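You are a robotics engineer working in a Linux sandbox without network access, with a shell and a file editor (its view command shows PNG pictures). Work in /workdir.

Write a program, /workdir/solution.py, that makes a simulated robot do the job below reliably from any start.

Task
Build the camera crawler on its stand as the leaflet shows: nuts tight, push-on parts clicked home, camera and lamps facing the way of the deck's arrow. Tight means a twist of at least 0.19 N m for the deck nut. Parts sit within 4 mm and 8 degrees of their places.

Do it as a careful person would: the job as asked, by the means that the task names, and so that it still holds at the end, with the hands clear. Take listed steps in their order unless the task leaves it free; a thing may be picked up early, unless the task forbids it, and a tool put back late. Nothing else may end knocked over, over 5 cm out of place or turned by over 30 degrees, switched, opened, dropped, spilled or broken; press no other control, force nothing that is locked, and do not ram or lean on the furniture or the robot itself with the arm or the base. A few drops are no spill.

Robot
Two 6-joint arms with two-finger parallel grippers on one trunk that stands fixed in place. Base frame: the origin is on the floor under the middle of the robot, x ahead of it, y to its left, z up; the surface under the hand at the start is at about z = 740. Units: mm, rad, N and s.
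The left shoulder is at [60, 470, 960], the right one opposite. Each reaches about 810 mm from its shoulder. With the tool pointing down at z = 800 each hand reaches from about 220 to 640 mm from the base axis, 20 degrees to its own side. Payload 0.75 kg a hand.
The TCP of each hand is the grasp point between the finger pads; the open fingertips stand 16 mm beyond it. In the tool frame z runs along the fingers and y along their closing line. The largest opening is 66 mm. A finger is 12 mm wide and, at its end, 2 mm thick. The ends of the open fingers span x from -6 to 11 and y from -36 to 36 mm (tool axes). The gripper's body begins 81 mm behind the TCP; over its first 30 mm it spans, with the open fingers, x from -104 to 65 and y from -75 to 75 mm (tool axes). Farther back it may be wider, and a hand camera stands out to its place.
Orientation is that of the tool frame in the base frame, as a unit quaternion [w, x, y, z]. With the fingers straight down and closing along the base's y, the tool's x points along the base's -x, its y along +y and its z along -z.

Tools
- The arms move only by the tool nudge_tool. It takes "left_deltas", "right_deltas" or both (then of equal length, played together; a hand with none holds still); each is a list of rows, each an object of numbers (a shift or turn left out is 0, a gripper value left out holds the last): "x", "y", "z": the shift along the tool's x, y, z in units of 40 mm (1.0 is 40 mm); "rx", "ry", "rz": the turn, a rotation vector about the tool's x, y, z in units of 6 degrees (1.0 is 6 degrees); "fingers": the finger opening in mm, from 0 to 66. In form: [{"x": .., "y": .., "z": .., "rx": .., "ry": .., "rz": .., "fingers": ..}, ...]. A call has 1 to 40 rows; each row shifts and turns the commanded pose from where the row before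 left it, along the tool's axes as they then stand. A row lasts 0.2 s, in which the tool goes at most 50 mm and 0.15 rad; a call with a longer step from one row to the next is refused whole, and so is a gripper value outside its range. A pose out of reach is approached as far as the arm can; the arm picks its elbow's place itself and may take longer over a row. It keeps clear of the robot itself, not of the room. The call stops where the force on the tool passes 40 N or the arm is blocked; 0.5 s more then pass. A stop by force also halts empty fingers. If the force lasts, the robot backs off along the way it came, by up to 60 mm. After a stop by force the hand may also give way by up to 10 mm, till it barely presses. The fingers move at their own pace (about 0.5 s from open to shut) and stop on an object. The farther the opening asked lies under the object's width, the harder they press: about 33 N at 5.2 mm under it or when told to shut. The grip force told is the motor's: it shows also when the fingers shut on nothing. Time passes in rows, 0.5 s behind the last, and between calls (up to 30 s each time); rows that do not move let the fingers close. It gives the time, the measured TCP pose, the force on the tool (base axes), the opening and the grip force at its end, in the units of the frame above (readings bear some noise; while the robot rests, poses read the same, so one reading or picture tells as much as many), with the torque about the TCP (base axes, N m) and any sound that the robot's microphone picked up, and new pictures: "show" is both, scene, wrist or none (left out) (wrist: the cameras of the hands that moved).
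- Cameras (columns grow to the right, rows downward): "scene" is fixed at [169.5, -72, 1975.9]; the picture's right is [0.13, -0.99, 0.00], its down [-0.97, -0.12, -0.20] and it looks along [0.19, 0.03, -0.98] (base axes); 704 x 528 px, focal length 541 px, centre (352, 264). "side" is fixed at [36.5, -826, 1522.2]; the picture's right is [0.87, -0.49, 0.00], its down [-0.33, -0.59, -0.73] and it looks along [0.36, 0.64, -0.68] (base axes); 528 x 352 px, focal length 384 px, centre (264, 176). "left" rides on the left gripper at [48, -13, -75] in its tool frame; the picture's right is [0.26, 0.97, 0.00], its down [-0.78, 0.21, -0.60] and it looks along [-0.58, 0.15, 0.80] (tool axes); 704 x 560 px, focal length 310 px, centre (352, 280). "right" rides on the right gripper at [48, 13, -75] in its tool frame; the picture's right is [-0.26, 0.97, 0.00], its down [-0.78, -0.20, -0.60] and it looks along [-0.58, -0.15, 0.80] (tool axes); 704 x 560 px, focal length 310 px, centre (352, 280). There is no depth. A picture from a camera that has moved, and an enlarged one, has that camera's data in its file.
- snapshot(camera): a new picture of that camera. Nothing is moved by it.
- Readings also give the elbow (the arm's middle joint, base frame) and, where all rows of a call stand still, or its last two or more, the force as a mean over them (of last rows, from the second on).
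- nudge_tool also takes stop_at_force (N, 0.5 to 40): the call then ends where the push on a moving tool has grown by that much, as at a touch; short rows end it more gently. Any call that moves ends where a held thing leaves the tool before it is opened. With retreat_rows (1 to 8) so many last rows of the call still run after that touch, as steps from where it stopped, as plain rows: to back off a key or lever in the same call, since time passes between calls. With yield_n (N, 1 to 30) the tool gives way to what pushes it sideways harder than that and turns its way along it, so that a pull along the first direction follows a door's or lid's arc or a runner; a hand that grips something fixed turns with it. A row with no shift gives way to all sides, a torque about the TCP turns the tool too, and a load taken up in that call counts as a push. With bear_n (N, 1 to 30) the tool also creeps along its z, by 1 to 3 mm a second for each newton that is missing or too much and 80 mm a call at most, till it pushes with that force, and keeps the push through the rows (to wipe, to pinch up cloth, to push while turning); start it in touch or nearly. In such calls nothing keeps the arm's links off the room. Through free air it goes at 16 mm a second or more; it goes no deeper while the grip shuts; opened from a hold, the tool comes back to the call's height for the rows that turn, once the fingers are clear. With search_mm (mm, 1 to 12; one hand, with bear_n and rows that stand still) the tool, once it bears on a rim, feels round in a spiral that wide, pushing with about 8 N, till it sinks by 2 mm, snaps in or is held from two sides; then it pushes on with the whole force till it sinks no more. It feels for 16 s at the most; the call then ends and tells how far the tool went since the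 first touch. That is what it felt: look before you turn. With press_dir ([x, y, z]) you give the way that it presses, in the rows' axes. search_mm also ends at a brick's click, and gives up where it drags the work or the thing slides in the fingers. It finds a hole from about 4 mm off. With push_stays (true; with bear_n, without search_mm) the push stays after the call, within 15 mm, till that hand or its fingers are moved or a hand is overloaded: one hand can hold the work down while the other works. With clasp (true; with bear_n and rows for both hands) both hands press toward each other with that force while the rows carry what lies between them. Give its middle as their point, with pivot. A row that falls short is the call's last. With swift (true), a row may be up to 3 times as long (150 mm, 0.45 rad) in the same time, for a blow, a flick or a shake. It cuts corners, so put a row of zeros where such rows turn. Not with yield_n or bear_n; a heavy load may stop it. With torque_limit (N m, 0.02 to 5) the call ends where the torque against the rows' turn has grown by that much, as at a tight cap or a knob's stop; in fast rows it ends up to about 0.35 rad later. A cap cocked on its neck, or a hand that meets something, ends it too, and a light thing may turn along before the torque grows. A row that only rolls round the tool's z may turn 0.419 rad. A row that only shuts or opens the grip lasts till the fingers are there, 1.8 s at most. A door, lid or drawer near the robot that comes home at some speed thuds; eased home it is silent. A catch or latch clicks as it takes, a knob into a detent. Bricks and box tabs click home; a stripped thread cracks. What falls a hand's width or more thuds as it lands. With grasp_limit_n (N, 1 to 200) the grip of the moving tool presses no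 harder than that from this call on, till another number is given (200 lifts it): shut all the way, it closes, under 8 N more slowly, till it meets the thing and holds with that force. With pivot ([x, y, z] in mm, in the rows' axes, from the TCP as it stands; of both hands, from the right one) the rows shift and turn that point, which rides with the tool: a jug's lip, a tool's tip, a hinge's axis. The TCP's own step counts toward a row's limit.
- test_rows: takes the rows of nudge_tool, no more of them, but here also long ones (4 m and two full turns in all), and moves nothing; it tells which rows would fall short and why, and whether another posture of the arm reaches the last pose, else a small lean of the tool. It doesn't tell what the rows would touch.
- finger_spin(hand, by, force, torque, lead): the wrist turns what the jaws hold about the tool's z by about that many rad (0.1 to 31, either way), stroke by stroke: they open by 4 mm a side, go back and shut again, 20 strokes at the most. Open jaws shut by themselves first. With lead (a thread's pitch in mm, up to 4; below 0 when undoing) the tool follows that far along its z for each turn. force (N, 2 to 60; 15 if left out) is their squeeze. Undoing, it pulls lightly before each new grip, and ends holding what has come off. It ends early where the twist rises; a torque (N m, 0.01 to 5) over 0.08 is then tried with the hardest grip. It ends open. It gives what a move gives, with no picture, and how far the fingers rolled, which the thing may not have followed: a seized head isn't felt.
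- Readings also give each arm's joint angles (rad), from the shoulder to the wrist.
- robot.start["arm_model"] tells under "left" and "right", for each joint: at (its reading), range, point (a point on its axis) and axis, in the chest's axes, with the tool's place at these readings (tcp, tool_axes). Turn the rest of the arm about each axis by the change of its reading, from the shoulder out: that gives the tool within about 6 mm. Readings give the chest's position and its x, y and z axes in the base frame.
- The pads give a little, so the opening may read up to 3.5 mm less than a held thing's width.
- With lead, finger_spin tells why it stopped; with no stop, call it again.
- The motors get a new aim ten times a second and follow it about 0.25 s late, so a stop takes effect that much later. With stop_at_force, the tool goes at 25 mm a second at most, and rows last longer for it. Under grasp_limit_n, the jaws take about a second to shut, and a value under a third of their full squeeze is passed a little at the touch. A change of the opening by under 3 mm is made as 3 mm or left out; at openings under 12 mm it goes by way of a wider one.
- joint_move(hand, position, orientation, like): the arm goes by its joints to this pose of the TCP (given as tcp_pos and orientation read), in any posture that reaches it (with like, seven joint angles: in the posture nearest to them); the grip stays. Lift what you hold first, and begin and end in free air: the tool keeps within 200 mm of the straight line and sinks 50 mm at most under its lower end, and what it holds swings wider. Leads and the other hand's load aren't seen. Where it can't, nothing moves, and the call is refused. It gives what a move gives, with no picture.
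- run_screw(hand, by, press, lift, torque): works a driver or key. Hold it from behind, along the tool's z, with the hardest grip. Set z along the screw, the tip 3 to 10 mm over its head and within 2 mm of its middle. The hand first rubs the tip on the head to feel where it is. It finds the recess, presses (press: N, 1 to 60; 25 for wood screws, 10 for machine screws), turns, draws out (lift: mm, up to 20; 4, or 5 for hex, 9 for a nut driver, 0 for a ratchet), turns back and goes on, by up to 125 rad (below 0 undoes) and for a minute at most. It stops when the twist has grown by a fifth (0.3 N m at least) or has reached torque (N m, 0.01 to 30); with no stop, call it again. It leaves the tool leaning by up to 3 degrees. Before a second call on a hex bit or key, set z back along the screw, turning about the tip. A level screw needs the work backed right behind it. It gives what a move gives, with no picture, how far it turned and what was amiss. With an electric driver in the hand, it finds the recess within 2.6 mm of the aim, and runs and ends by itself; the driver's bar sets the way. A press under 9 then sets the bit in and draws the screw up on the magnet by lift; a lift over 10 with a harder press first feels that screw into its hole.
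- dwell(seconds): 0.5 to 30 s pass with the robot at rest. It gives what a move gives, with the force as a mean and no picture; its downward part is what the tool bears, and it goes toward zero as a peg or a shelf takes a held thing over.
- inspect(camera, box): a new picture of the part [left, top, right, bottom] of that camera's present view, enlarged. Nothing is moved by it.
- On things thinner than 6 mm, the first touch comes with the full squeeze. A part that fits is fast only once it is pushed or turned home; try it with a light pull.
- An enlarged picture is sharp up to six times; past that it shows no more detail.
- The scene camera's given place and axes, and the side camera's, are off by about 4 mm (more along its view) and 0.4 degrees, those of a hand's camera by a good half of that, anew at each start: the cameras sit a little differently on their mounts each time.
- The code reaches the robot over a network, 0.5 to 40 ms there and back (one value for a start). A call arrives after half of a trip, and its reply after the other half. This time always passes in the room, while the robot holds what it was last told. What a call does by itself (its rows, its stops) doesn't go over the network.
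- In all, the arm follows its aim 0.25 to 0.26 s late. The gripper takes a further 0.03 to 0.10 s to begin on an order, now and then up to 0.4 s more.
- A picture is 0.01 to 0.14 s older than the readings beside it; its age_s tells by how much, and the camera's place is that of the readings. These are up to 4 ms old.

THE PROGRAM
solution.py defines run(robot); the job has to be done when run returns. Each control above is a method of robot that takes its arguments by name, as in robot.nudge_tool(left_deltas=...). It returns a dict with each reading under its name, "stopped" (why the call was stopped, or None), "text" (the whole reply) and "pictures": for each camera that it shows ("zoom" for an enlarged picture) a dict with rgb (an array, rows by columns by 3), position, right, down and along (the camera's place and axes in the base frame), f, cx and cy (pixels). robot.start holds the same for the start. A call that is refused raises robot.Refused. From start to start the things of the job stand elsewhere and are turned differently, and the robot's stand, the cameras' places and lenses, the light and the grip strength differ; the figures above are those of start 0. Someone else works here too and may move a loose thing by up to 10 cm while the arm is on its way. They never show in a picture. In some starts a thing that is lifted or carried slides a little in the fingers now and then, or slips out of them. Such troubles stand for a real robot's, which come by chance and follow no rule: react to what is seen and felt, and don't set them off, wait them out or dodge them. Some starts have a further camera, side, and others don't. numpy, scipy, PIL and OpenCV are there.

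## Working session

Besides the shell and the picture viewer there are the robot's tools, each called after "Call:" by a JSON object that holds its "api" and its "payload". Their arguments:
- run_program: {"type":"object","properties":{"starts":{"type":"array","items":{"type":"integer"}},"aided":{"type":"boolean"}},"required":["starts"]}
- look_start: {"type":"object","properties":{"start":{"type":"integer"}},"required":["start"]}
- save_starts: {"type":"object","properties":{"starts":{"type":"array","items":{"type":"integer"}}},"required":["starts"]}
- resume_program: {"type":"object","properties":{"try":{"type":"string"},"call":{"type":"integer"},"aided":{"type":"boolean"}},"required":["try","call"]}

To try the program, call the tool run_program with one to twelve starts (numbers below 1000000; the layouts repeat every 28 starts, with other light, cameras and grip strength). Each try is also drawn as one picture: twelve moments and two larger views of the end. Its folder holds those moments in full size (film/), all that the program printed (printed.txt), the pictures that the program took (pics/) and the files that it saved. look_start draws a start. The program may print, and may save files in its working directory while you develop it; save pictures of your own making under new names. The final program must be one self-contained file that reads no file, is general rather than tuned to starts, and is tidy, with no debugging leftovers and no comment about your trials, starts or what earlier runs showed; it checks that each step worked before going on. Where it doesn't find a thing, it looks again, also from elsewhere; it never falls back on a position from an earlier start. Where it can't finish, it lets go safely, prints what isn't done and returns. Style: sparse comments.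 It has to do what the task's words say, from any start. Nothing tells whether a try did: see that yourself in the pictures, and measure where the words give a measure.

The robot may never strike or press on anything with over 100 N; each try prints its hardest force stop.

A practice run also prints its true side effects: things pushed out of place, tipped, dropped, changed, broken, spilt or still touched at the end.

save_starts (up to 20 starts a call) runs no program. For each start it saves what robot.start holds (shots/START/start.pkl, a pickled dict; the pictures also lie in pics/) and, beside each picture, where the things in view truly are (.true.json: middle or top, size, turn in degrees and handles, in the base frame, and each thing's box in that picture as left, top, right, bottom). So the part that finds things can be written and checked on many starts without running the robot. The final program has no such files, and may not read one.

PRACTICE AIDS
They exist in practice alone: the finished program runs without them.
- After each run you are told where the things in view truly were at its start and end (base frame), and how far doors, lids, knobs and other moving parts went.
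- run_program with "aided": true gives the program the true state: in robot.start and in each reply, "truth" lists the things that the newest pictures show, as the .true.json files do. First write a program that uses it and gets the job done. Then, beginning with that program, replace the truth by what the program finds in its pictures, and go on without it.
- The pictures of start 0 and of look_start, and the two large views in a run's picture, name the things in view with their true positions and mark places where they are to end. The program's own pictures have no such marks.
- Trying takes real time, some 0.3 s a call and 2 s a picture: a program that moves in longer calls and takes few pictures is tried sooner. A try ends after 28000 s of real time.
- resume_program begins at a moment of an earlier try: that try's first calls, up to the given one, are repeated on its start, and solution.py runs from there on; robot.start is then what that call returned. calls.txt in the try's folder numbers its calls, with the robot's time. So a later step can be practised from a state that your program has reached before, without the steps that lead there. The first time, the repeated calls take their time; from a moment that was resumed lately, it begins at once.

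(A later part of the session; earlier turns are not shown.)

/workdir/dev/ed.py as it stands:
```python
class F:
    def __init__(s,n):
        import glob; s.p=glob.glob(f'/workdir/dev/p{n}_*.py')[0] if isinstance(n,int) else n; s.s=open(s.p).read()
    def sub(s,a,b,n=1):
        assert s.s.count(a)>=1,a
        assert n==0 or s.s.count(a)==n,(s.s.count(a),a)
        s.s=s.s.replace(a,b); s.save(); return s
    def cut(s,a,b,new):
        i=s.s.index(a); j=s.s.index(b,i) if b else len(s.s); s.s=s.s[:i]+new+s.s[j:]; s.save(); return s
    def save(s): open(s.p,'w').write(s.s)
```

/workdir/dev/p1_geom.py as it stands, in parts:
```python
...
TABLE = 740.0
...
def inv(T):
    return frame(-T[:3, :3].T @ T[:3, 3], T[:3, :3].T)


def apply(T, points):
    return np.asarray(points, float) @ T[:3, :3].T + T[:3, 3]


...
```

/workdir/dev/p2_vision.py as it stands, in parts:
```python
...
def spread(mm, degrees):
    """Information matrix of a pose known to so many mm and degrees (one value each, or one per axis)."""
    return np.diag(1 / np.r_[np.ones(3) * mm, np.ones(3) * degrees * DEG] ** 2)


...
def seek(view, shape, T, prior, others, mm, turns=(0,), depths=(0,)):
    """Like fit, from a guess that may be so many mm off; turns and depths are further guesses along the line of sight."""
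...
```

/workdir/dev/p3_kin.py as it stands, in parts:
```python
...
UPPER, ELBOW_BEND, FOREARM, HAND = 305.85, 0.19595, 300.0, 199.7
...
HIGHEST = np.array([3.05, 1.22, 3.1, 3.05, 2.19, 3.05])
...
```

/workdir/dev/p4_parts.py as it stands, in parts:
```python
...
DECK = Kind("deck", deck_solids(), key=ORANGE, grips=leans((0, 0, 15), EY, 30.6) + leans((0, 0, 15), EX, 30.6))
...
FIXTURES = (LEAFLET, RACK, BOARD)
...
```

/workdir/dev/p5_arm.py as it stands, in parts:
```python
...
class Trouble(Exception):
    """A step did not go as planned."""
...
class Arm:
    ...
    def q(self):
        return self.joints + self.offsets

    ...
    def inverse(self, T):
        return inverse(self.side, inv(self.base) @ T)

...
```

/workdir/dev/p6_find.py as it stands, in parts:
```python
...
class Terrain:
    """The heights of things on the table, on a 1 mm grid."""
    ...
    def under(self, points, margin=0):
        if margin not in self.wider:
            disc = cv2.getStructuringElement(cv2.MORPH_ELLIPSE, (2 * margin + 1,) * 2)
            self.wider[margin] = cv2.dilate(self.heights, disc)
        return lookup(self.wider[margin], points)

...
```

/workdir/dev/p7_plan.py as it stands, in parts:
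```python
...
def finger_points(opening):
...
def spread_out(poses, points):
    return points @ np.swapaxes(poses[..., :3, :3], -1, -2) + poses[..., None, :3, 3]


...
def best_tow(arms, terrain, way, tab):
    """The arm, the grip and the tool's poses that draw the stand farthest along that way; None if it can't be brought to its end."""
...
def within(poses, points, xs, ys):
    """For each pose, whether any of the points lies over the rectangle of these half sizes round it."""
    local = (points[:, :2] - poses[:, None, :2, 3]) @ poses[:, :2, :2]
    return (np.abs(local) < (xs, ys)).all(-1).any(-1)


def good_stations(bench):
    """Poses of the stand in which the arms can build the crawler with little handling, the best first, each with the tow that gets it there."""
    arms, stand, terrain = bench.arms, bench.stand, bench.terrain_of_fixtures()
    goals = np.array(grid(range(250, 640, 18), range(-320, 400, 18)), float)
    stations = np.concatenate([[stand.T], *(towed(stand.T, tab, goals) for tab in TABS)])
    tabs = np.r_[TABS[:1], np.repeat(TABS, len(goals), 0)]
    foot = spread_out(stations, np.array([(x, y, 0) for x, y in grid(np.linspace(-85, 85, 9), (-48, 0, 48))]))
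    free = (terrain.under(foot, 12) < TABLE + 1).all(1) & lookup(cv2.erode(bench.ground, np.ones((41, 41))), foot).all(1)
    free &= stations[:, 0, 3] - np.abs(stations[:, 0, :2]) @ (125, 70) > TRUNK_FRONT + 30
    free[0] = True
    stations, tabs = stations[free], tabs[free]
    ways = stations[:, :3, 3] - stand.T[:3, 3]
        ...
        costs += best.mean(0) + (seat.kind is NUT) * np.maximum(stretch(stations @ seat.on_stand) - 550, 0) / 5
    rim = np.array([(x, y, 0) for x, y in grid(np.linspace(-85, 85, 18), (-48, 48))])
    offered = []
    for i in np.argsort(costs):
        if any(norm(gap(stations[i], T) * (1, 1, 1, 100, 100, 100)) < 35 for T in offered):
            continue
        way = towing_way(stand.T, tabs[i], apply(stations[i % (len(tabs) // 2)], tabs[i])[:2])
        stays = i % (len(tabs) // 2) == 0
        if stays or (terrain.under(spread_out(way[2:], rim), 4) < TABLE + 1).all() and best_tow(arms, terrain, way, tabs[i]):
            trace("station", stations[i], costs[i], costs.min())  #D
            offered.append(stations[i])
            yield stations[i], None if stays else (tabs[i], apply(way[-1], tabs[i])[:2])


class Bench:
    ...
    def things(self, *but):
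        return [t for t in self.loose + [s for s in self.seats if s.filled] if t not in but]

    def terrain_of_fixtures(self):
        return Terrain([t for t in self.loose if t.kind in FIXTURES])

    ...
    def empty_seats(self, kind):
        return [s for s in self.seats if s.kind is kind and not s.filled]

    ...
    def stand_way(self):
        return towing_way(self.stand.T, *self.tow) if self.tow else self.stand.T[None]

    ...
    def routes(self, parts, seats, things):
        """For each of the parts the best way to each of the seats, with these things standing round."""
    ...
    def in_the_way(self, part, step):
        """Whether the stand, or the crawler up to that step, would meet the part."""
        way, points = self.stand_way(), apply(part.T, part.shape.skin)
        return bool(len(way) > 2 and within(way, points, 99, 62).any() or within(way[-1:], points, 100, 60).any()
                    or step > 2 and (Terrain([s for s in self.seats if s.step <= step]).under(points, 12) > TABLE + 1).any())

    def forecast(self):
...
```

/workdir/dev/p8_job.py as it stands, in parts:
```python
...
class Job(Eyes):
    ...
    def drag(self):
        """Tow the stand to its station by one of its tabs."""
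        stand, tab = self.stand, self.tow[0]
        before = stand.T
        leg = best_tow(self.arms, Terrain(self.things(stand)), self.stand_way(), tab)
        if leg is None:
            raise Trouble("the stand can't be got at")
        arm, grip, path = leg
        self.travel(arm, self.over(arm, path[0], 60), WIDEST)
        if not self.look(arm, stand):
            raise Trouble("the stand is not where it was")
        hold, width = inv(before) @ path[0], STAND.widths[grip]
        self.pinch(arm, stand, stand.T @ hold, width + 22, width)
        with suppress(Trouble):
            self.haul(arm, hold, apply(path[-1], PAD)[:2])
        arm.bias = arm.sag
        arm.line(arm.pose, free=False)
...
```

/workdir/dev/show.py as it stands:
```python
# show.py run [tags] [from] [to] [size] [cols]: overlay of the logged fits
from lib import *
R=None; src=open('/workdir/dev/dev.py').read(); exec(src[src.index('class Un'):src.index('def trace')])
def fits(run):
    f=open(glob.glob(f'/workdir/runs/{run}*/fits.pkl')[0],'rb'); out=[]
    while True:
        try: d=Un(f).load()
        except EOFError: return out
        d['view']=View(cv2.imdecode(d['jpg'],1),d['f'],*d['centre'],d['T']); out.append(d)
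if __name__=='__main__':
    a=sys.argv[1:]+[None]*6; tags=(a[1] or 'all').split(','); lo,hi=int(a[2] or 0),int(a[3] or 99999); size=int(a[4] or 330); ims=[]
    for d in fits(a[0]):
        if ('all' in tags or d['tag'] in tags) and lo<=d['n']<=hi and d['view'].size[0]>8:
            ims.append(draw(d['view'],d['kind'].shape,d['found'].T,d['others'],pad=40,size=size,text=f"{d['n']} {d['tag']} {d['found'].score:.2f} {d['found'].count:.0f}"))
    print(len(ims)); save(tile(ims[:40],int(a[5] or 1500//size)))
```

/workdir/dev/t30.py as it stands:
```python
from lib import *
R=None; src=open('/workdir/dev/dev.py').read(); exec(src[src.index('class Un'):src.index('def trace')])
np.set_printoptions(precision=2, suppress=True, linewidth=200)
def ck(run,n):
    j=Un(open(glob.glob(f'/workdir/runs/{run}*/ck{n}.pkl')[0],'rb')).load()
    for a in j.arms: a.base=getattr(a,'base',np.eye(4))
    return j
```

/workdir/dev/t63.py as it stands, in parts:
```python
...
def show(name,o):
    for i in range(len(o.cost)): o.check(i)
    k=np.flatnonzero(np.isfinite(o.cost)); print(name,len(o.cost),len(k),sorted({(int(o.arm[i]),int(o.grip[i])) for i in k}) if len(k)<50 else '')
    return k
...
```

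```bash
cd /workdir/dev; cat > e1.py <<'EOF'
from ed import F
f=F(7)
f.sub('''        if stays or (terrain.under(spread_out(way[2:], rim), 4) < TABLE + 1).all() and best_tow(arms, terrain, way, tabs[i]):
''','''        if stays or (terrain.under(spread_out(way[2:], rim), 4) < TABLE + 1).all() and best_tow(arms, beside(way), way, tabs[i]):
''')
f.sub('''    arms, stand, terrain = bench.arms, bench.stand, bench.terrain_of_fixtures()
''','''    def beside(way):
        return Terrain([t for t in bench.things(stand) if t.kind in FIXTURES or not swept(way, t)])

    arms, stand, terrain = bench.arms, bench.stand, bench.terrain_of_fixtures()
''')
f.sub('''def good_stations(bench):''','''def swept(way, thing):
    """Whether the stand would meet the thing on that way."""
    points = apply(thing.T, thing.shape.skin)
    return len(way) > 2 and within(way, points, 99, 62).any() or within(way[-1:], points, 100, 60).any()


def good_stations(bench):''')
f.sub('''        way, points = self.stand_way(), apply(part.T, part.shape.skin)
        return bool(len(way) > 2 and within(way, points, 99, 62).any() or within(way[-1:], points, 100, 60).any()
                    or step > 2 and (Terrain([s for s in self.seats if s.step <= step]).under(points, 12) > TABLE + 1).any())
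''','''        built, points = [s for s in self.seats if s.step <= step], apply(part.T, part.shape.skin)
        return bool(swept(self.stand_way(), part) or step > 2 and (Terrain(built).under(points, 12) > TABLE + 1).any())
''')
f=F(8)
f.sub('''        if leg is None:
            raise Trouble("the stand can't be got at")
''','''        if leg is None:
            self.station = self.tow = None
            raise Trouble("the stand can't be got at")
''')
EOF
python e1.py; grep "^\[" ../runs/045_start1024/log.txt | awk -F'[][]' '$2>640 && $2<830' | grep -v "fit stays [^d]\|calibrate\|CHECKP\|survey" | cut -c1-180 | head -70
```

```text
[642] fit look bumper 0.59 134 [0.3 0.3 0.1 0.1 0.1 0.2] at [ 347.3 -376.6  749.2] [0.6 0. ]
[649] pinch 20.00 22 [-0.   0.4  0.  -0.1  0.  -0.1]
[652] fit held bumper 0.65 107 [-0.5  0.1  0.9 -0.1 -3.4 -0.6] at [ 346.3 -375.9  804.9] [1.6 0. ]
[654] fit held bumper 0.59 107 [-0.6 -0.1  0.3 -0.3  0.6  0.1] at [507.5 -62.6 856.1] [2.6 0. ]
[655] fit base chassis 0.66 277 [-0.2  0.6  0.2 -0.1  0.  -0.2] at [396.5 -66.7 786.2] 
[660] fit held bumper 0.60 106 [-1.8 -0.3  0.9 -0.1  2.3  0.5] at [508.1 -56.1 818.5] [3.6 0. ]
[661] fit base chassis 0.64 158 [-0.  -0.   0.1 -0.1 -0.  -0. ] at [396.5 -66.7 786.1] 
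[661] RELERR bumper [0.3 2.8 3.3] tool [ 3.6  0.5 -2.3] base [ 5.5 -1.3 -0.8]
[665] say hover bumper [ 0.4  1.  20.  -0.   0.3 -0. ] F [-3.4 -3.1 -1. ] w 20.00 t 1253
[666] say down bumper [ 0.6  1.3 14.   0.3 -0.3 -0.1] F [5.2 4.3 2.1] w 20.00 t 1254
[667] say down bumper [-0.7 -0.  14.7  0.1  0.   0.1] F [-11.3  -9.4  -0.9] w 20.00 t 1255
[669] say down bumper [ 2.3  0.4 14.   0.1 -0.4 -0.1] F [12.3  9.2  2.9] w 20.00 t 1258
[670] say down bumper [ 3.2  0.5 14.   0.5 -0.2 -0.2] F [ 1.9 -0.1  5.3] w 20.00 t 1260
[672] say down bumper [-0.1  1.3 14.1 -0.1  0.  -0.1] F [-2.8 -1.9 -0.2] w 20.00 t 1262
[673] say down bumper [ 2.2  2.9 14.   0.4 -0.5  0.1] F [3.1 3.1 0. ] w 20.00 t 1264
[675] say down bumper [-0.7  0.8 14.1  0.4 -0.2 -0.1] F [-4.3 -4.1  0.8] w 20.00 t 1266
[677] say down bumper [-0.5  0.  13.1  0.  -0.2 -0.1] F [9.1 6.4 5. ] w 20.00 t 1269
[678] say down bumper [-0.5 -0.7 13.1  0.2 -0.  -0.2] F [-11.1  -9.2  -1.5] w 20.00 t 1270
[680] say down bumper [-0.5 -0.9 12.6  0.2 -0.  -0.2] F [6.2 4.8 0.6] w 20.00 t 1273
[681] say down bumper [-0.4 -2.2  9.2 -0.1 -0.  -0. ] F [-1.2 -0.9 -0.3] w 20.00 t 1274
[682] fit held bumper 0.62 107 [-0.2 -0.1  0.1  0.2 -0.5  0.1] at [508.2 -57.1 805.1] [4.6 0. ]
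[682] say seen bumper [-0.5 -2.4  9.  -0.6  0.1 -0.1] F [-1.2 -0.9 -0.3] w 20.00 t 1274
[688] fit base chassis 0.64 316 [-0.4 -0.5  0.1 -0.1  0.2 -0.1] at [396.2 -67.3 786.1] 
[689] fit seated bumper 0.60 151 [ 0.9  0.   6.8  0.2  1.  -0.1]
[690] truth [('stand', 402.0, -68.0, 6.0, 0, [740.0, 796.0]), ('chassis', 402.0, -68.0, 6.0, 0, [786.0, 847.0]), ('bumper', 514.0, -56.0, -174.0, 0, [796.0, 816.0])] model [508.6 -
[696] say push 5 9.80 [ 0.3 -0.1  2.5] 49.90
[697] say push 5 2.86 [-0.7 -2.   2.6] 49.90
[698] say push 5 2.58 [-0.9 -0.7  5. ] 50.20
[699] say pat 1.37
[704] fit base chassis 0.73 102 [-0.4  0.1 -0.  -0.  -0.  -0.3] at [395.8 -67.1 786. ] 
[705] fit seated bumper 0.74 99 [ 0.3  0.4  0.3 -0.6 -0.4 -0.1]
[706] truth [('stand', 402.0, -68.0, 6.0, 0, [740.0, 796.0]), ('chassis', 402.0, -68.0, 6.0, 0, [786.0, 847.0]), ('bumper', 514.0, -56.0, -174.0, 0, [796.0, 816.0])] model [508.2 -
[709] fit look deck 0.60 383 [ 1.9 -0.2 -0.6 -0.   0.2  0.2] at [767.9 395.8 739.4] 
[715]   lower 0 [ 1.8  0.9  6.4  0.1 -0.8 -0.2] [ 4.3  0.9 -0.4]
[716]   lower 0 [ 0.5  0.3  5.5 -0.3  0.   0.1] [-5.3 -0.8  3. ]
[716] TROUBLE the hand met something @ ['advance', 'fit_next', 'take', 'pinch', 'lower'] 
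[730] fit stays deck 0.67 707 [ 0.7 -0.4 -0.3  0.1 -0.1  0.1] at [768.6 395.4 739.1] 
[730] fit stays deck nut 0.84 97 [ 0.  -0.1 -0.3 -0.   0.1 -0. ] at [ 311.9 -296.4  744.2] 
[730] fit stays deck nut 0.88 93 [ 1.1 -0.8 -1.1 -0.1 -0.  -0. ] at [ 335.1 -192.8  747.9] 
[732] fit look deck 0.62 369 [ 0.  0. -0. -0. -0.  0.] at [767.9 395.8 739.4] 
[739]   lower 0 [ 1.8  0.8  7.4  0.2 -0.6  0.1] [-16.8  -0.1   4.4]
[740]   lower 0 [ 0.8 -0.2  4.8 -0.1 -0.4  0.2] [-12.1  -0.6   3.2]
[740] TROUBLE the hand met something @ ['advance', 'fit_next', 'take', 'pinch', 'lower'] 
[754] fit stays deck 0.67 707 [ 0.6 -0.5 -0.2  0.1 -0.1  0.1] at [768.6 395.4 739.2] 
[754] fit stays deck nut 0.84 98 [ 0.  -0.1 -0.2  0.   0.  -0. ] at [ 312.  -296.3  744.3] 
[754] fit stays deck nut 0.88 93 [ 1.1 -0.8 -1.1 -0.1  0.1 -0. ] at [ 335.1 -192.8  747.9] 
[756] fit look deck 0.62 377 [ 0.1  0.2  0.1  0.  -0.   0. ] at [768.  396.  739.4] 
[764]   lower 0 [ 3.3 -0.4  8.9  0.1 -1.  -0. ] [4.1 0.4 0.2]
[765]   lower 0 [ 0.3 -0.7  5.6 -0.2  0.1 -0.1] [-14.9  -1.    3.4]
[765] TROUBLE the hand met something @ ['advance', 'fit_next', 'take', 'pinch', 'lower'] 
[779] fit stays deck 0.66 707 [ 0.6 -0.7 -0.3  0.1 -0.   0.1] at [768.6 395.4 739.1] 
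[779] fit stays deck nut 0.85 98 [ 0.1 -0.  -0.2  0.1 -0.  -0. ] at [ 312.  -296.3  744.3] 
[779] fit stays deck nut 0.88 93 [ 1.1 -0.8 -1.1 -0.2  0.  -0. ] at [ 335.1 -192.8  747.9] 
[781] fit base chassis 0.69 269 [ 0.8 -0.1  0.2  0.1  0.   0.3] at [396.6 -67.2 786.2] 
[782] fit seated wheel unit 0.63 222 [ 0.5 -0.1  0.1  0.7 -0.1 -0.8]
[783] truth [('stand', 402.0, -68.0, 6.0, 0, [740.0, 796.0]), ('chassis', 402.0, -68.0, 6.0, 0, [786.0, 847.0]), ('unit', 329.0, -117.0, 6.0, 0, [772.0, 848.0])] model [ 323.4 -116
[785] fit base chassis 0.78 307 [-0.3 -0.5 -0.2 -0.   0.   0. ] at [396.3 -67.7 785.8] 
[786] fit seated wheel unit 0.65 250 [ 0.2  0.3  0.7 -2.2 -0.3  0.7]
[787] truth [('stand', 402.0, -68.0, 6.0, 0, [740.0, 796.0]), ('chassis', 402.0, -68.0, 6.0, 0, [786.0, 847.0]), ('unit', 320.0, -35.0, -173.0, 0, [772.0, 848.0])] model [314.5 -35
[789] fit base chassis 0.73 220 [ 0.6  0.7 -0.5 -0.1  0.  -0. ] at [396.9 -67.1 785.5] 
[790] fit seated wheel unit 0.60 232 [-0.9 -0.3 -0.3 -1.2  0.9  1. ]
[791] truth [('stand', 402.0, -68.0, 6.0, 0, [740.0, 796.0]), ('chassis', 402.0, -68.0, 6.0, 0, [786.0, 847.0]), ('unit', 484.0, -100.0, 6.0, 0, [772.0, 848.0])] model [478.8 -99.8
[793] fit base chassis 0.66 237 [-0.8 -0.1  0.  -0.1  0.2  0.2] at [396.1 -67.2 786. ] 
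[794] fit seated wheel unit 0.54 224 [ 0.4  0.5 -0.5  0.1  0.1 -0.4]
[795] truth [('stand', 402.0, -68.0, 6.0, 0, [740.0, 796.0]), ('chassis', 402.0, -68.0, 6.0, 0, [786.0, 847.0]), ('unit', 476.0, -19.0, -174.0, 0, [772.0, 848.0])] model [469.4 -17
[797] fit base chassis 0.60 356 [-0.2 -0.2 -0.2 -0.   0.1  0. ] at [395.9 -67.4 785.8] 
[798] fit seated battery 0.80 165 [ 0.5 -0.3  0.5  0.2  0.2 -0.3]
[799] truth [('stand', 402.0, -68.0, 6.0, 0, [740.0, 796.0]), ('chassis', 402.0, -68.0, 6.0, 0, [786.0, 847.0]), ('pack', 403.0, -68.0, -174.0, 0, [800.0, 827.0])] model [396.  -67
[801] fit base chassis 0.61 291 [ 0.9 -0.1 -0.2 -0.  -0.2 -0.1] at [396.9 -67.6 785.8] 
[802] fit seated bumper 0.62 150 [-0.9 -0.8  2.1 -2.1  1.7 -0.9]
```

View /workdir/runs/045_start1024/film.png

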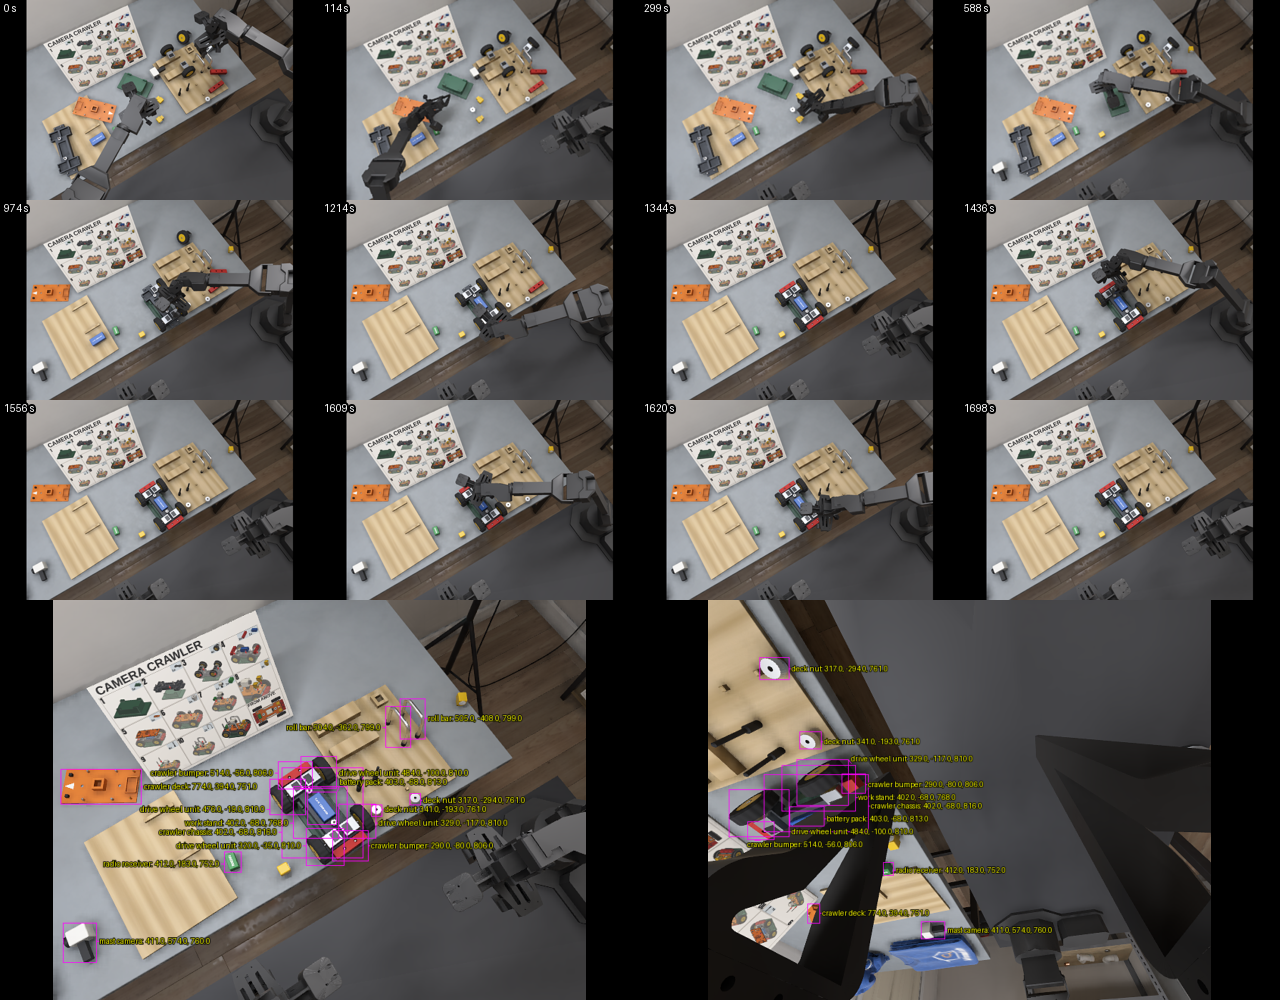

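```bash
cd /workdir/dev; grep "^\[" ../runs/045_start1024/log.txt | grep -i "deck \(0\|[0-9]\)\|lower\|TROUBLE" | cut -c1-160 | head -50;  cat > t66.py <<'EOF'
from t30 import *
import show
b=ck('045_start1024',706); deck=next(t for t in b.parts if t.kind is DECK)
r=b.routes([deck],b.empty_seats(DECK),b.things())[0][0]; a=r.pick.arm
print(r.cost,r.relays,a.side,r.pick.grip,r.pick.tool, a.inverse(r.pick.tool)-a.offsets, ELBOW_BEND)
print('tips',(apply(r.pick.tool,finger_points(45))[:,2].min()-744))
for d in show.fits('045_start1024'):
    if d['tag']=='look' and d['kind'] is not None and d['kind'].name=='deck':
        f=seek(d['view'],DECK.shape,d['found'].T,spread(8,4),d['others'],4); print(d['n'],round(d['found'].score,2),d['found'].T[:3,3],round(f.score,2),f.T[:3,3],f.T[2,:3],np.sqrt(np.diag(np.linalg.inv(f.info)))[:3])
for a in b.arms: print(a.offsets*1e3, a.base[:3,3])
EOF
python t66.py
```

```text
[11] fit calib deck 0.57 746 [ 2.7  0.6 -6.3  0.3 -1.3  0.2] at [559.  221.4 749.8] 
[40] fit calib deck 0.21 652 [23.2  9.3 16.5 -2.8 -1.8  4.2] at [579.5 230.1 772.6] 
[40] fit calib deck 0.52 647 [22.2 18.9  4.7 -2.7  0.3  5.2] at [578.5 239.7 760.8] 
[40] fit calib deck 0.58 47 [-0.8 -0.  -0.  -0.2 -1.  -0. ] at [559.9 227.9 752.9] 
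[40] fit calib deck 0.45 414 [-0.3  1.3 -1.5 -0.1  0.1  0.1] at [560.4 229.2 751.5] 
[40] fit calib deck 0.62 447 [-0.7  0.5 -0.3 -0.  -0.1 -0. ] at [560.  228.4 752.6] 
[40] fit calib deck 0.41 720 [ 0.1 -0.1 -0.3  0.1 -0.2 -0.3] at [561.  229.7 752.4] 
[40] fit calib deck 0.39 626 [-0.1 -1.   0.   0.1 -0.  -0.1] at [560.8 228.8 752.7] 
[40] fit calib deck 0.46 317 [ 0.2 -0.8 -0.7 -0.1 -0.  -0.2] at [561.1 229.  752. ] 
[40] fit calib deck 0.62 499 [-0.5  0.2  0.1  0.1 -0.1 -0.1] at [560.3 230.  752.8] 
[69] fit calib deck 0.44 226 [-1.1  4.5 10.9  0.6 -3.6  0.4] at [559.7 234.9 763.5] 
[69] fit calib deck 0.49 422 [ 0.3 -0.4 -0.6  0.1  0.2 -0.1] at [559.  228.7 752. ] 
[69] fit calib deck 0.39 695 [-0.  -3.2  0.7 -0.2  0.1  0.1] at [558.7 225.8 753.4] 
[69] fit calib deck 0.45 655 [ 0.4 -0.5 -0.2 -0.2  0.  -0.2] at [558.9 228.6 752.2] 
[69] fit calib deck 0.52 647 [ 0.3  0.3  0.6  0.  -0.   0.1] at [558.9 229.3 753. ] 
[69] fit calib deck 0.56 53 [ 1.8  1.5 -0.1  0.4 -0.9  0.2] at [560.4 230.5 752.3] 
[69] fit calib deck 0.46 419 [-0.3  0.1 -0.3 -0.2  0.1  0.1] at [558.3 229.1 752.1] 
[69] fit calib deck 0.62 448 [-0.   0.2  0.2 -0.  -0.   0. ] at [558.6 229.3 752.6] 
[69] fit calib deck 0.41 721 [ 0.3  0.4 -0.2  0.2 -0.2 -0.3] at [558.9 229.5 752.2] 
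[69] fit calib deck 0.39 626 [ 0.1 -0.4 -0.   0.1 -0.   0.1] at [558.6 228.7 752.4] 
[69] fit calib deck 0.45 319 [ 0.2 -0.7 -0.6 -0.2  0.1 -0.2] at [558.8 228.3 751.8] 
[69] fit calib deck 0.62 499 [-0.3  0.3  0.2  0.1 -0.1 -0. ] at [558.2 229.3 752.6] 
[69] fit calib deck 0.44 224 [ 0.7 -3.   2.3  0.1 -0.9 -0.8] at [559.3 226.1 754.7] 
[69] fit calib deck 0.49 422 [ 0.1  0.4 -0.3  0.1  0.2 -0.1] at [558.6 229.4 752.1] 
[69] fit calib deck 0.40 693 [ 0.1 -5.7  2.2 -0.2  0.1  0.4] at [558.7 223.3 754.6] 
[159]   lower 18 [ 0.1  0.8  5.5  0.  -0.2  0.3] [-9.6 -5.5  1. ]
[272] fit look deck 0.57 423 [-0.6  0.2  0.3  0.2 -0.1 -0.1] at [558.  229.2 752.7] 
[281] fit held deck 0.59 303 [-1.1 -0.1  0.3  0.4  0.1 -0. ] at [558.5 229.  802. ] 
[283] fit held deck 0.68 301 [-0.  -0.   0.   0.1 -0.   0. ] at [564.5  97.  771.5] 
[284]   lower 18 [ 1.2 -0.3  4.6 -0.  -0.1  0.5] [-4.1  4.1  0.3]
[293] fit look deck 0.65 348 [ 1.3 -1.3 -0.7  0.1  0.2 -0.1] at [563.3  94.7 739.3] 
[305] fit held deck 0.48 305 [-0.9 -0.  -0.2 -0.2 -0.3 -0.1] at [560.3  94.9 786.5] 
[306] fit heldfar deck 0.48 305 [-0.9  0.  -0.2 -0.2 -0.4 -0.1] at [560.4  94.9 786.6] 
[306] fit heldfar deck 0.48 305 [-1.   0.  -0.2 -0.2 -0.4 -0.1] at [560.4  94.9 786.5] 
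[308] fit held deck 0.52 305 [ 0.1  0.  -0.1  0.1  0.1  0.1] at [763.1 396.  764.8] 
[709] fit look deck 0.60 383 [ 1.9 -0.2 -0.6 -0.   0.2  0.2] at [767.9 395.8 739.4] 
[715]   lower 0 [ 1.8  0.9  6.4  0.1 -0.8 -0.2] [ 4.3  0.9 -0.4]
[716]   lower 0 [ 0.5  0.3  5.5 -0.3  0.   0.1] [-5.3 -0.8  3. ]
[716] TROUBLE the hand met something @ ['advance', 'fit_next', 'take', 'pinch', 'lower'] 
[730] fit stays deck 0.67 707 [ 0.7 -0.4 -0.3  0.1 -0.1  0.1] at [768.6 395.4 739.1] 
[732] fit look deck 0.62 369 [ 0.  0. -0. -0. -0.  0.] at [767.9 395.8 739.4] 
[739]   lower 0 [ 1.8  0.8  7.4  0.2 -0.6  0.1] [-16.8  -0.1   4.4]
[740]   lower 0 [ 0.8 -0.2  4.8 -0.1 -0.4  0.2] [-12.1  -0.6   3.2]
[740] TROUBLE the hand met something @ ['advance', 'fit_next', 'take', 'pinch', 'lower'] 
[754] fit stays deck 0.67 707 [ 0.6 -0.5 -0.2  0.1 -0.1  0.1] at [768.6 395.4 739.2] 
[756] fit look deck 0.62 377 [ 0.1  0.2  0.1  0.  -0.   0. ] at [768.  396.  739.4] 
[764]   lower 0 [ 3.3 -0.4  8.9  0.1 -1.  -0. ] [4.1 0.4 0.2]
[765]   lower 0 [ 0.3 -0.7  5.6 -0.2  0.1 -0.1] [-14.9  -1.    3.4]
[765] TROUBLE the hand met something @ ['advance', 'fit_next', 'take', 'pinch', 'lower'] 
[779] fit stays deck 0.66 707 [ 0.6 -0.7 -0.3  0.1 -0.   0.1] at [768.6 395.4 739.1] 
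3.160967078266725 0 left 78 [[ -0.61   0.5    0.61 762.69]
 [  0.35   0.87  -0.35 397.91]
 [ -0.71   0.    -0.71 763.91]
 [  0.     0.     0.     1.  ]] [ 0.02  1.22  0.7  -0.72  0.61  0.92] 0.19595
tips 1.8783225226935656
272 0.57 [558.03 229.21 752.73] 0.53 [558.01 229.21 752.72] [-0.12 -0.04  0.99] [0.09 0.1  0.23]
293 0.65 [563.25  94.69 739.34] 0.62 [563.35  94.47 739.1 ] [-0.  0.  1.] [0.19 0.25 0.25]
709 0.6 [767.92 395.83 739.41] 0.56 [768.12 395.78 739.24] [-0.  0.  1.] [0.25 0.16 0.23]
732 0.62 [767.93 395.83 739.37] 0.58 [768.17 395.77 739.16] [-0.  0.  1.] [0.26 0.16 0.24]
756 0.62 [768.01 396.05 739.45] 0.57 [768.16 396.01 739.31] [-0.  0.  1.] [0.25 0.16 0.23]
810 0.62 [767.85 395.84 739.45] 0.58 [768.   395.81 739.32] [-0.  0.  1.] [0.24 0.16 0.22]
834 0.62 [768.22 396.24 739.34] 0.57 [768.4  396.19 739.17] [-0.  0.  1.] [0.25 0.16 0.22]
857 0.61 [767.61 396.19 739.19] 0.58 [767.92 396.12 738.91] [-0.  0.  1.] [0.25 0.16 0.23]
882 0.61 [767.96 395.83 739.34] 0.57 [768.17 395.78 739.15] [-0.  0.  1.] [0.25 0.17 0.22]
936 0.62 [768.02 396.   739.36] 0.56 [768.27 395.93 739.1 ] [-0.  0.  1.] [0.27 0.17 0.25]
961 0.6 [767.95 396.08 739.35] 0.56 [768.13 396.02 739.18] [-0.  0.  1.] [0.24 0.17 0.22]
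[-16.96  -1.28  -3.23  58.69   8.34  32.42] [-7.5   1.98 -0.56]
[-5.38  1.42 -3.63 15.62 44.2  15.53] [ 0.67 -2.26  0.19]
```

```bash
cd /workdir/dev; sed -n '1,/^def sighting/p' p5_arm.py; cat p3_kin.py
```

```text
# ---------------------------------------------------------------- the arms

FRICTION = np.array([4.5, 13.5, 6.0, 3.0, 1.8, 5.0]) / 1000
STIFFNESS = np.array([75, 265, 200, 55, 100, 12]) * 1000.0
SLIP = np.array([1.6, 2.7, 3.0, 1.2, 1.8, 1.6]) / 1000
JOINT_SETS = np.array(list(itertools.product((0, 1), repeat=6)))
WIDEST = 66.0
BLADES = Shape([hull([(x, side * (33 + y), z) for xs, ys, z in (((-1.4, 8.8), (0, 0.8), 16.5), ((-20.4, 18.7), (5.3, 26), -36))
                      for x in xs for y in ys], BLACK) for side in BOTH], 1.0)
BLADES.edges = BLADES.edges[BLADES.edges[:, 2] > -25]


class Trouble(Exception):
    """A step did not go as planned."""


class Missing(Trouble):
    """A thing was looked for everywhere, in vain."""


@lru_cache
def finger_shape(opening):
    """What the fingers hide from their camera."""
    solids, y = [], opening / 2
    for s in BOTH:
        levels = (((-2.4, 9.8), (-0.5, 1.8), 17.5), ((-27, 23), (6, 29), -52))
        solids += [hull([(x, s * (y + t), z) for xs, ts, z in levels for x in xs for t in ts], FINGER),
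                   rod((22, s * (y + 5), -48), (22, s * (y + 24), -48), 10.5, FINGER),
                   box((-24, 24), (s * (y + 6), s * (y + 28)), (-82, -52), FINGER)]
    return Shape(solids, 50)


def zoom_box(view, points):
    """The smallest box of the picture's own shape that holds the points, as far as the picture does."""
    uv = np.clip(view.pixels(points), 0, view.size)
    half = view.size * np.clip((np.ptp(uv, axis=0) / view.size).max(), 1 / 6, 1) / 2
    middle = np.clip((uv.min(0) + uv.max(0)) / 2, half, view.size - half)
    return [float(x) for x in np.r_[middle - half, middle + half]]


class Arm:
    """Moves one arm in true joint angles, which are the readings plus offsets; base is how far it stands off its place."""

    def __init__(self, robot, side):
        self.robot, self.side = robot, side
        self.lens = View.of(robot.start["pictures"][side])
        self.offsets, self.base, self.drift, self.gains = np.zeros(6), np.eye(4), np.zeros(3), np.ones(3)
        self.load = self.hold = self.pick = self.plainness = self.snapped = None
        self.read(robot.start)
        self.mount = self.told_mount = frame((47.63, -12.65 * SIDES[side], -75), self.pose[:3, :3].T @ self.lens.T[:3, :3])
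        self.drift = (self.lens.T @ inv(self.mount))[:3, 3] - self.pose[:3, 3]
        self.read(robot.start)
        self.aim = self.joints.copy()
        self.way, self.bias, self.sag = np.zeros((3, 6))
        self.opening, self.adrift = WIDEST, False

    def read(self, reply):
        w, x, y, z = reply[self.side + "_orientation"]
        told = frame(reply[self.side + "_tcp_pos"] + self.drift, Rotation.from_quat([x, y, z, w]).as_matrix())
        joints = inverse(self.side, told)
        if np.isnan(joints).any():
            joints = np.delete(reply[self.side + "_joint angles"], 2) * np.where([1, 0, 0, 1, 0, 1], -SIDES[self.side], 1)
        self.joints, self.width, self.reply = joints, reply[self.side + "_grip_width"], reply
        self.force = np.array(reply[self.side + "_ft_force"])  #D
        self.snapped = self.snapped or "snap" in reply["text"].partition("heard:")[2].partition("\n")[0]

    @property
    def q(self):
        return self.joints + self.offsets

    @property
    def pose(self):
        return self.forward(self.q)

    @property
    def holding(self):
        return self.width > self.load.kind.widths[self.pick.grip] - 6

    @property
    def swing(self):
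        """How far the load is turned in the fingers from the grip that was meant."""
        return norm(rotvec(self.hold @ self.load.kind.grips[self.pick.grip]))

    def forward(self, q):
        return self.base @ forward(self.side, q)

    def inverse(self, T):
        return inverse(self.side, inv(self.base) @ T)

    def solve(self, T):
        """Joint angles for the pose, or for one a little nearer where it needs the arm's full stretch."""
        inward = unit(shoulder(self.side) - apply(T, -HAND * EZ))
        for mm in range(25):
            q = self.inverse(frame(mm * inward) @ T)
            if q[2] - self.offsets[2] - ELBOW_BEND > 0.16:
                if abs(q[5] - self.q[5]) > 5 and abs(q[5]) > 3:
                    q[5] -= 2 * np.pi * np.sign(q[5])
                return q
        raise Trouble("a pose is out of reach")

    def rows_to(self, aim):
        aim = np.clip(aim, LOWEST, HIGHEST)
        for n in itertools.count(max(1, int(np.abs(aim - self.aim).max() / 0.14))):
            poses = [forward(self.side, q) for q in np.linspace(self.aim, aim, n + 1)]
            steps = np.array([gap(a, b) for a, b in zip(poses, poses[1:])])
            if np.linalg.norm(steps[:, :3], axis=1).max() < 42 and np.linalg.norm(steps[:, 3:], axis=1).max() < 0.14:
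                self.aim = aim
                return [row_between(a, b) for a, b in zip(poses, poses[1:])]

    def send(self, rows, moving=True, **options):
        while rows:
            self.read(self.robot.nudge_tool(**{self.side + "_deltas": rows[:40]}, **options))
            trace("nudge", self, len(rows), options)  #D
            rows = rows[40:]
            if self.reply["stopped"] or "out of reach" in self.reply["text"] or "search_mm" in options:
                self.aim, self.bias, self.adrift = self.joints + self.sag, self.sag, True
                if not options and moving:
                    raise Trouble(f"the {self.side} arm was stopped: {self.reply['stopped'] or 'out of reach'}")
                break

    def give(self, force, tip):
        """How far the joints give when the tip, a point in the tool's frame, pushes with that force."""
        return jacobian(self.side, self.q).T @ np.r_[force, np.cross(self.pose[:3, :3] @ tip, force)] / STIFFNESS

    def push(self, force, tip):
        ahead = self.give(-force * EZ, tip)
        self.send(self.rows_to(self.joints + self.bias + ahead + np.clip(ahead, -FRICTION, FRICTION)) + [{}] * 4)

    def press(self, most, tip, lowest):
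        """Push down ever harder, till something snaps, the force is the most allowed or the tip has sunk to that height."""
        force, level = 5, apply(self.pose, tip)[2]
        for _ in range(16):
            self.push(force, tip)
            before, level = level, apply(self.pose, tip)[2]
            trace("say", "push", force, level - lowest, self.force, self.width)  #D
            if self.snapped or level < lowest or (force == most and before - level < 1):
                break
            force = min(force + 4 * (before - level < 1.5), most)
        self.follow([self.q], free=False)

    def feel(self, force, search):
        """Feel round for a way down."""
        self.send([{}] * 5, bear_n=force, search_mm=search, press_dir=(-forward(self.side, self.aim)[2, :3]).tolist())

    def roll(self, by, **options):
        """Turn only the last joint; gives the twist against it."""
        self.send(self.rows_to(self.aim + by * np.eye(6)[5]) + [{}] * 3, **options)
        return -float(self.reply[self.side + "_wrist_torque"] @ self.pose[:3, 2])

    def anchor(self):
        """In free air, make the robot's commanded pose the one that is reckoned with here."""
        if self.adrift:
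            aim, like = self.joints + self.sag, self.reply[self.side + "_joint angles"]
            T = forward(self.side, aim)
            x, y, z, w = Rotation.from_matrix(T[:3, :3]).as_quat().tolist()
            before = self.pose  #D
            self.read(self.robot.joint_move(hand=self.side, position=(T[:3, 3] - self.drift).tolist(),
                                            orientation=[w, x, y, z], like=list(like)))
            trace("say", "anchor", mmdeg(gap(before, self.pose)), (self.sag * 1e3).round())  #D
            self.aim, self.bias, self.adrift = aim, self.sag, False

    def follow(self, path, free=True, opening=None):
        """Go through these joint angles, aiming ahead of each joint's friction; then ease off."""
        rows, last = [], self.q
        for q in path:
            way = np.sign(q - last) * (np.abs(q - last) > 1e-4)
            self.way = np.where(way != 0, way, self.way)
            rows += self.rows_to(q - self.offsets + self.bias + way * FRICTION)
            last = q
        rows += [{}, {}] + self.rows_to(q - self.offsets + self.bias)
        if opening is not None and opening != self.opening:
            self.opening = rows[0]["fingers"] = float(opening)
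        self.send(rows)
        if free:
            self.bias = self.bias + 0.5 * (q - self.q)

    def line(self, T, **options):
        """Go straight to the pose."""
        start = self.pose
        step = gap(start, T)
        n = 1 + int(max(norm(step[:3]) / 25, norm(step[3:]) / 0.1))
        self.follow([self.solve(moved(start, step * (i + 1) / n)) for i in range(n)], **options)

    def miss(self, T):
        step = gap(self.pose, T)
        return max(norm(step[:3]), 60 * norm(step[3:]))

    def trim(self, T, tip=PAD, upward=0.3):
        """Make a small move toward the pose with only those joints that are worth moving; tells whether any were.
        What counts is the place of the tip, a point in the tool's frame, and its height only by that share."""
        lever = np.eye(6)
        lever[:3, 3:] = -skew(self.pose[:3, :3] @ tip)
        weights = np.array([[1], [1], [upward], [50], [50], [50]]) * lever
        J, miss = weights @ jacobian(self.side, self.q), weights @ gap(self.pose, T)
        steps = np.linalg.pinv(J * JOINT_SETS[:, None], 1e-6) @ miss * JOINT_SETS
        slips = np.linalg.norm(J, axis=0) * SLIP * JOINT_SETS * np.where(steps * self.way > 0, 0.5, 1)
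        step = steps[np.argmin(((steps @ J.T - miss) ** 2 + slips ** 2).sum(1))]
        if step.any():
            self.follow([self.q + step / 2, self.q + step])
        return bool(step.any())

    def reach(self, T, within=0.7, tries=4, tip=PAD, upward=0.3):
        """Go straight to the pose and correct what is left."""
        if self.miss(T) > 6:
            self.line(T)
        for _ in range(tries):
            off = (apply(T, tip) - apply(self.pose, tip)) * (1, 1, upward)
            trace("reach", off, gap(self.pose, T))  #D
            if max(norm(off), 40 * norm(gap(self.pose, T)[3:])) < within or not self.trim(T, tip, upward):
                break

    def grip(self, opening):
        self.opening = float(opening)
        self.send([{"fingers": self.opening}], moving=False)

    def camera(self, joints=None):
        return self.forward((self.joints if joints is None else joints) + self.offsets) @ self.mount

    def picture(self, points=None):
        """A view from the hand, enlarged round the points, and the joint readings that go with it."""
        if points is None:
            picture = self.robot.snapshot(camera=self.side)["pictures"][self.side]
        else:
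            whole = View(self.lens.rgb, self.lens.f, *self.lens.centre, self.camera())
            picture = self.robot.inspect(camera=self.side, box=zoom_box(whole, points))["pictures"]["zoom"]
        view = View.of(picture, self.gains)
        joints = inverse(self.side, view.T @ inv(self.told_mount))
        view.joints = self.joints if np.isnan(joints).any() else joints
        view.T = self.camera(view.joints)
        view.hand = view.T @ inv(self.mount)
        view.hidden = [(finger_shape(round(self.width)), view.hand)]
        return view

    def find_fingers(self, views):
        """Set the camera's mount by the open fingers in its views."""
        views = [View(v.rgb, v.f, *v.centre, self.told_mount) for v in views]
        prior = spread(2, 0.25)
        starts = [seek(v, BLADES, np.eye(4), prior, (), 5, depths=(-2.5, 0, 2.5)) for v in views[:3]]
        found = fit(views, BLADES, np.eye(4), prior, spans=(4, 2), start=max(starts, key=lambda f: f.score).T)
        trace("fingers", self.side, found.score, gap(np.eye(4), found.T))  #D
        if found.score > 0.3:
            self.mount = inv(found.T) @ self.told_mount


Sighting = namedtuple("Sighting", "arm view thing seen info")


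def sighting(arm, view, thing, found, prior):


# ---------------------------------------------------------------- kinematics

SIDES = {"left": 1, "right": -1}
UPPER, ELBOW_BEND, FOREARM, HAND = 305.85, 0.19595, 300.0, 199.7
LOWEST = np.array([-3.05, -1.81, 0.035, -3.05, -1.83, -3.05])
HIGHEST = np.array([3.05, 1.22, 3.1, 3.05, 2.19, 3.05])


def shoulder(side):
    return np.array([60.0, 470.0 * SIDES[side], 960.0])


def chain(side, q):
    """The tool's pose and each joint's point and axis; all joints count as the right arm's do."""
    R1 = rot(EZ * q[0])
    elbow = shoulder(side) + R1 @ rot(EY * (q[1] + ELBOW_BEND))[:, 2] * UPPER
    R3 = R1 @ rot(EY * (q[1] + q[2]))
    wrist = elbow + R3[:, 2] * FOREARM
    R5 = R3 @ rot(EZ * q[3]) @ rot(EY * q[4])
    points = np.array([shoulder(side), shoulder(side), elbow, wrist, wrist, wrist])
    axes = np.array([EZ, R1[:, 1], R1[:, 1], R3[:, 2], R5[:, 1], R5[:, 2]])
    return frame(wrist + R5[:, 2] * HAND, R5 @ rot(EZ * q[5])), points, axes


def forward(side, q):
    return chain(side, q)[0]


def jacobian(side, q):
    T, points, axes = chain(side, q)
    return np.c_[np.cross(axes, T[:3, 3] - points), axes].T


def inverse(side, T):
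    """Joint angles, elbow up and wrist bent down, for one pose or a stack of them; nan out of reach."""
    w = T[..., :3, 3] - HAND * T[..., :3, 2] - shoulder(side)
    flat, d = np.hypot(w[..., 0], w[..., 1]), np.linalg.norm(w, axis=-1)
    c = (d ** 2 - UPPER ** 2 - FOREARM ** 2) / (2 * UPPER * FOREARM)
    bend = np.arccos(np.where(np.abs(c) < 1, c, np.nan))
    q0 = np.arctan2(w[..., 1], w[..., 0])
    q1 = np.arctan2(flat, w[..., 2]) - np.arctan2(FOREARM * np.sin(bend), UPPER + FOREARM * np.cos(bend)) - ELBOW_BEND
    q2 = bend + ELBOW_BEND
    s0, c0, s, c = np.sin(q0), np.cos(q0), np.sin(q1 + q2), np.cos(q1 + q2)
    back = np.stack([np.stack(r, -1) for r in ((c0 * c, s0 * c, -s), (-s0, c0, 0 * s), (c0 * s, s0 * s, c))], -2)
    W = back @ T[..., :3, :3]
    return np.stack([q0, q1, q2, np.arctan2(W[..., 1, 2], W[..., 0, 2]), np.arccos(np.clip(W[..., 2, 2], -1, 1)),
                     np.arctan2(W[..., 2, 1], -W[..., 2, 0])], -1)


def row_between(A, B):
    step = inv(A) @ B
    return dict(zip(("x", "y", "z", "rx", "ry", "rz"), map(float, np.r_[step[:3, 3] / 40, rotvec(step) / (6 * DEG)])))
```

```bash
cd /workdir/dev; cat > e1.py <<'EOF'
from ed import F
f=F(7)
f.sub('''    able = (bend > 0.3 + reserve) & (bend < 2.45) & (wrist > 0.3) & (wrist < 2.05) & (np.abs(q[..., 3]) < 2) & (np.abs(q[..., 5]) < 2.92)
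''','''    able = (q[..., 1] < HIGHEST[1] - 0.04 - reserve / 4) & (bend > 0.3 + reserve) & (bend < 2.45) & (wrist > 0.3) & (wrist < 2.05)
    able &= (np.abs(q[..., 3]) < 2) & (np.abs(q[..., 5]) < 2.92)
''')
EOF
python e1.py; grep "^\[" ../runs/045_start1026/log.txt | awk -F'[][]' '$2>800 && $2<915' | grep -v "fit stays\|calibrate\|CHECKP\|survey" | cut -c1-200 | head -90
```

```text
[801] say roll 1.39 0.09 -0.04 22.10 [-0.57  0.12 -0.53] False
[802] say roll 2.74 0.18 0.09 22.10 [-0.77  0.02 -0.72] False
[808] say roll -1.38 0.10 0.01 22.10 [-1.08  0.12  0.53] False
[809] say roll 0.01 0.12 0.02 22.10 [-1.08  0.02  0.33] False
[810] say roll 1.39 0.08 -0.02 22.10 [-1.18  0.02  0.23] False
[811] say roll 2.75 0.08 -0.01 22.10 [-1.08  0.12  0.04] False
[817] say roll -1.38 0.15 0.06 22.10 [0.2  0.14 0.89] False
[818] say roll -0.00 0.22 0.12 22.10 [ 0.1  -0.16  0.69] False
[819] say roll 0.05 0.07 -0.03 22.10 [ 0.1  -0.16  0.69] False
[820] say roll 1.43 0.16 0.07 22.10 [-0.   -0.16  0.59] False
[821] say roll 2.75 0.19 0.09 22.10 [-0.1   0.14  0.3 ] False
[827] say roll -1.38 0.13 0.03 22.10 [-0.1  -0.16  1.15] False
[828] say roll 0.01 0.11 0.01 22.10 [-0.1   0.34  0.95] False
[829] say roll 1.40 0.13 0.03 22.10 [0.2  0.44 0.85] False
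[830] say roll 2.74 0.14 0.03 22.10 [ 0.3  -0.06  0.75] False
[836] say roll -1.37 0.13 0.01 22.10 [-0.22 -0.22  1.11] False
[837] say roll 0.01 0.15 0.03 22.10 [-0.12  0.38  0.91] False
[838] say roll 1.39 0.11 -0.01 22.10 [0.39 0.48 0.81] False
[839] say roll 2.75 0.14 0.02 22.10 [ 0.38 -0.02  0.71] False
[848] say roll -1.38 0.08 -0.05 22.10 [-0.25  0.02 -1.22] False
[849] say roll -0.00 0.18 0.06 22.10 [-0.45  0.12 -1.42] False
[850] say roll 1.37 0.16 0.04 22.10 [-0.56  0.02 -1.53] False
[851] say roll 2.75 0.15 0.02 22.10 [-0.36  0.32 -1.73] False
[857] say roll -1.38 0.19 0.06 22.10 [-0.17  0.02 -0.56] False
[858] say roll -0.00 0.13 0.00 22.10 [-0.28  0.32 -0.76] False
[859] say roll 1.38 0.12 -0.01 22.10 [-0.08  0.42 -0.86] False
[860] TEXT nudge_tool stopped in row 10 (left hand): the torque grew by the amount asked CMD=MEAS
[860] say roll 2.65 -0.22 -0.35 22.10 [-0.07  0.32 -0.96] True
[867] TEXT nudge_tool stopped in row 2 (left hand): the torque grew by the amount asked CMD=MEAS
[867] say roll -2.72 -0.17 -0.30 22.60 [ 0.75 -1.97 -0.11] True
[868] say roll -2.69 0.36 0.23 22.90 [ 0.85 -2.07 -0.11] False
[869] say roll -2.65 0.38 0.25 22.90 [ 0.85 -2.37 -0.01] False
[870] say roll -2.60 0.39 0.26 23.10 [ 0.95 -2.98 -0.11] False
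[871] say roll -2.54 0.35 0.22 23.10 [ 0.86 -3.48 -0.1 ] False
[872] say roll -2.50 0.31 0.18 22.90 [ 0.66 -4.27 -0.21] False
[873] say roll -2.44 0.18 0.05 22.40 [ 0.16 -5.07  0.1 ] False
[874] TEXT nudge_tool stopped in row 4 (left hand): the held thing left the tool CMD=MEAS
[874] say roll -1.90 -0.01 -0.14 0.00 [ -9.43 -15.07   1.12] True
[875] say roll -1.86 0.15 0.02 0.00 [ -9.53 -15.07   1.12] False
[876] say roll -0.48 0.14 0.01 0.00 [-12.14 -15.38   0.72] False
[877] say roll 0.90 0.16 0.03 0.00 [-15.64 -17.09   0.53] False
[878] say roll 2.28 0.14 0.01 0.00 [-16.85 -16.69   0.03] False
[879] say roll 2.75 0.09 -0.05 0.00 [-11.63 -15.57   0.22] False
[885] TEXT nudge_tool stopped in row 4 (left hand): the arm was blocked (hand on something outside) CMD=MEAS
[891] say anchor [-0.1 -0.3  0.  -0.1  0.1 -0. ] [  1. -16.  -9.  -7.  -3.   1.]
[891] TROUBLE the left arm was stopped: stopped in row 4 (left hand): the arm was blocked (hand on something outside); the commanded pose is now the measured one @ ['advance', 'finish', 'tighten', 're
[906] fit crawler deck 0.58 693 [-1.3  7.5  0.   0.  -0.1  8.9] at [376.  129.5 829.9] 
[908] fit base deck 0.12 533 [ 2.2  1.1 -0.3  0.  -0.   8.3] at [379.5 123.1 829.5] 
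[909] fit seated deck nut 0.05 78 [-0.3 -0.2  6.6  1.  -1.6  0. ]
[909] fit seated deck nut 0.59 80 [ 6.9  7.4  4.8 -9.6 -0.9 -0.2]
[909] say agreement 0.50 [ 6.9  7.4  4.8 -9.6 -0.9 -0.2]
[911] fit base deck 0.17 344 [-4.1  7.4  0.3  0.   0.   6.8] at [373.3 129.4 830.1] 
[912] fit seated deck nut 0.07 74 [-0.1  0.4  1.4 -2.3 12.9 -0.2]
[912] fit seated deck nut 0.56 78 [ 6.6  7.3  3.7 -9.6  0.3  1.4]
[912] say agreement 0.49 [ 6.6  7.3  3.7 -9.6  0.3  1.4]
[913] truth [('stand', 379.0, 124.0, -76.0, 0, [740.0, 796.0]), ('chassis', 380.0, 131.0, -67.0, 10, [781.0, 864.0]), ('nut', 356.0, 176.0, 49.0, 10, [835.0, 866.0])] model [365.2 170.5 846.3] 104
[913] TROUBLE the deck nut is not home @ ['advance', 'finish'] 
```

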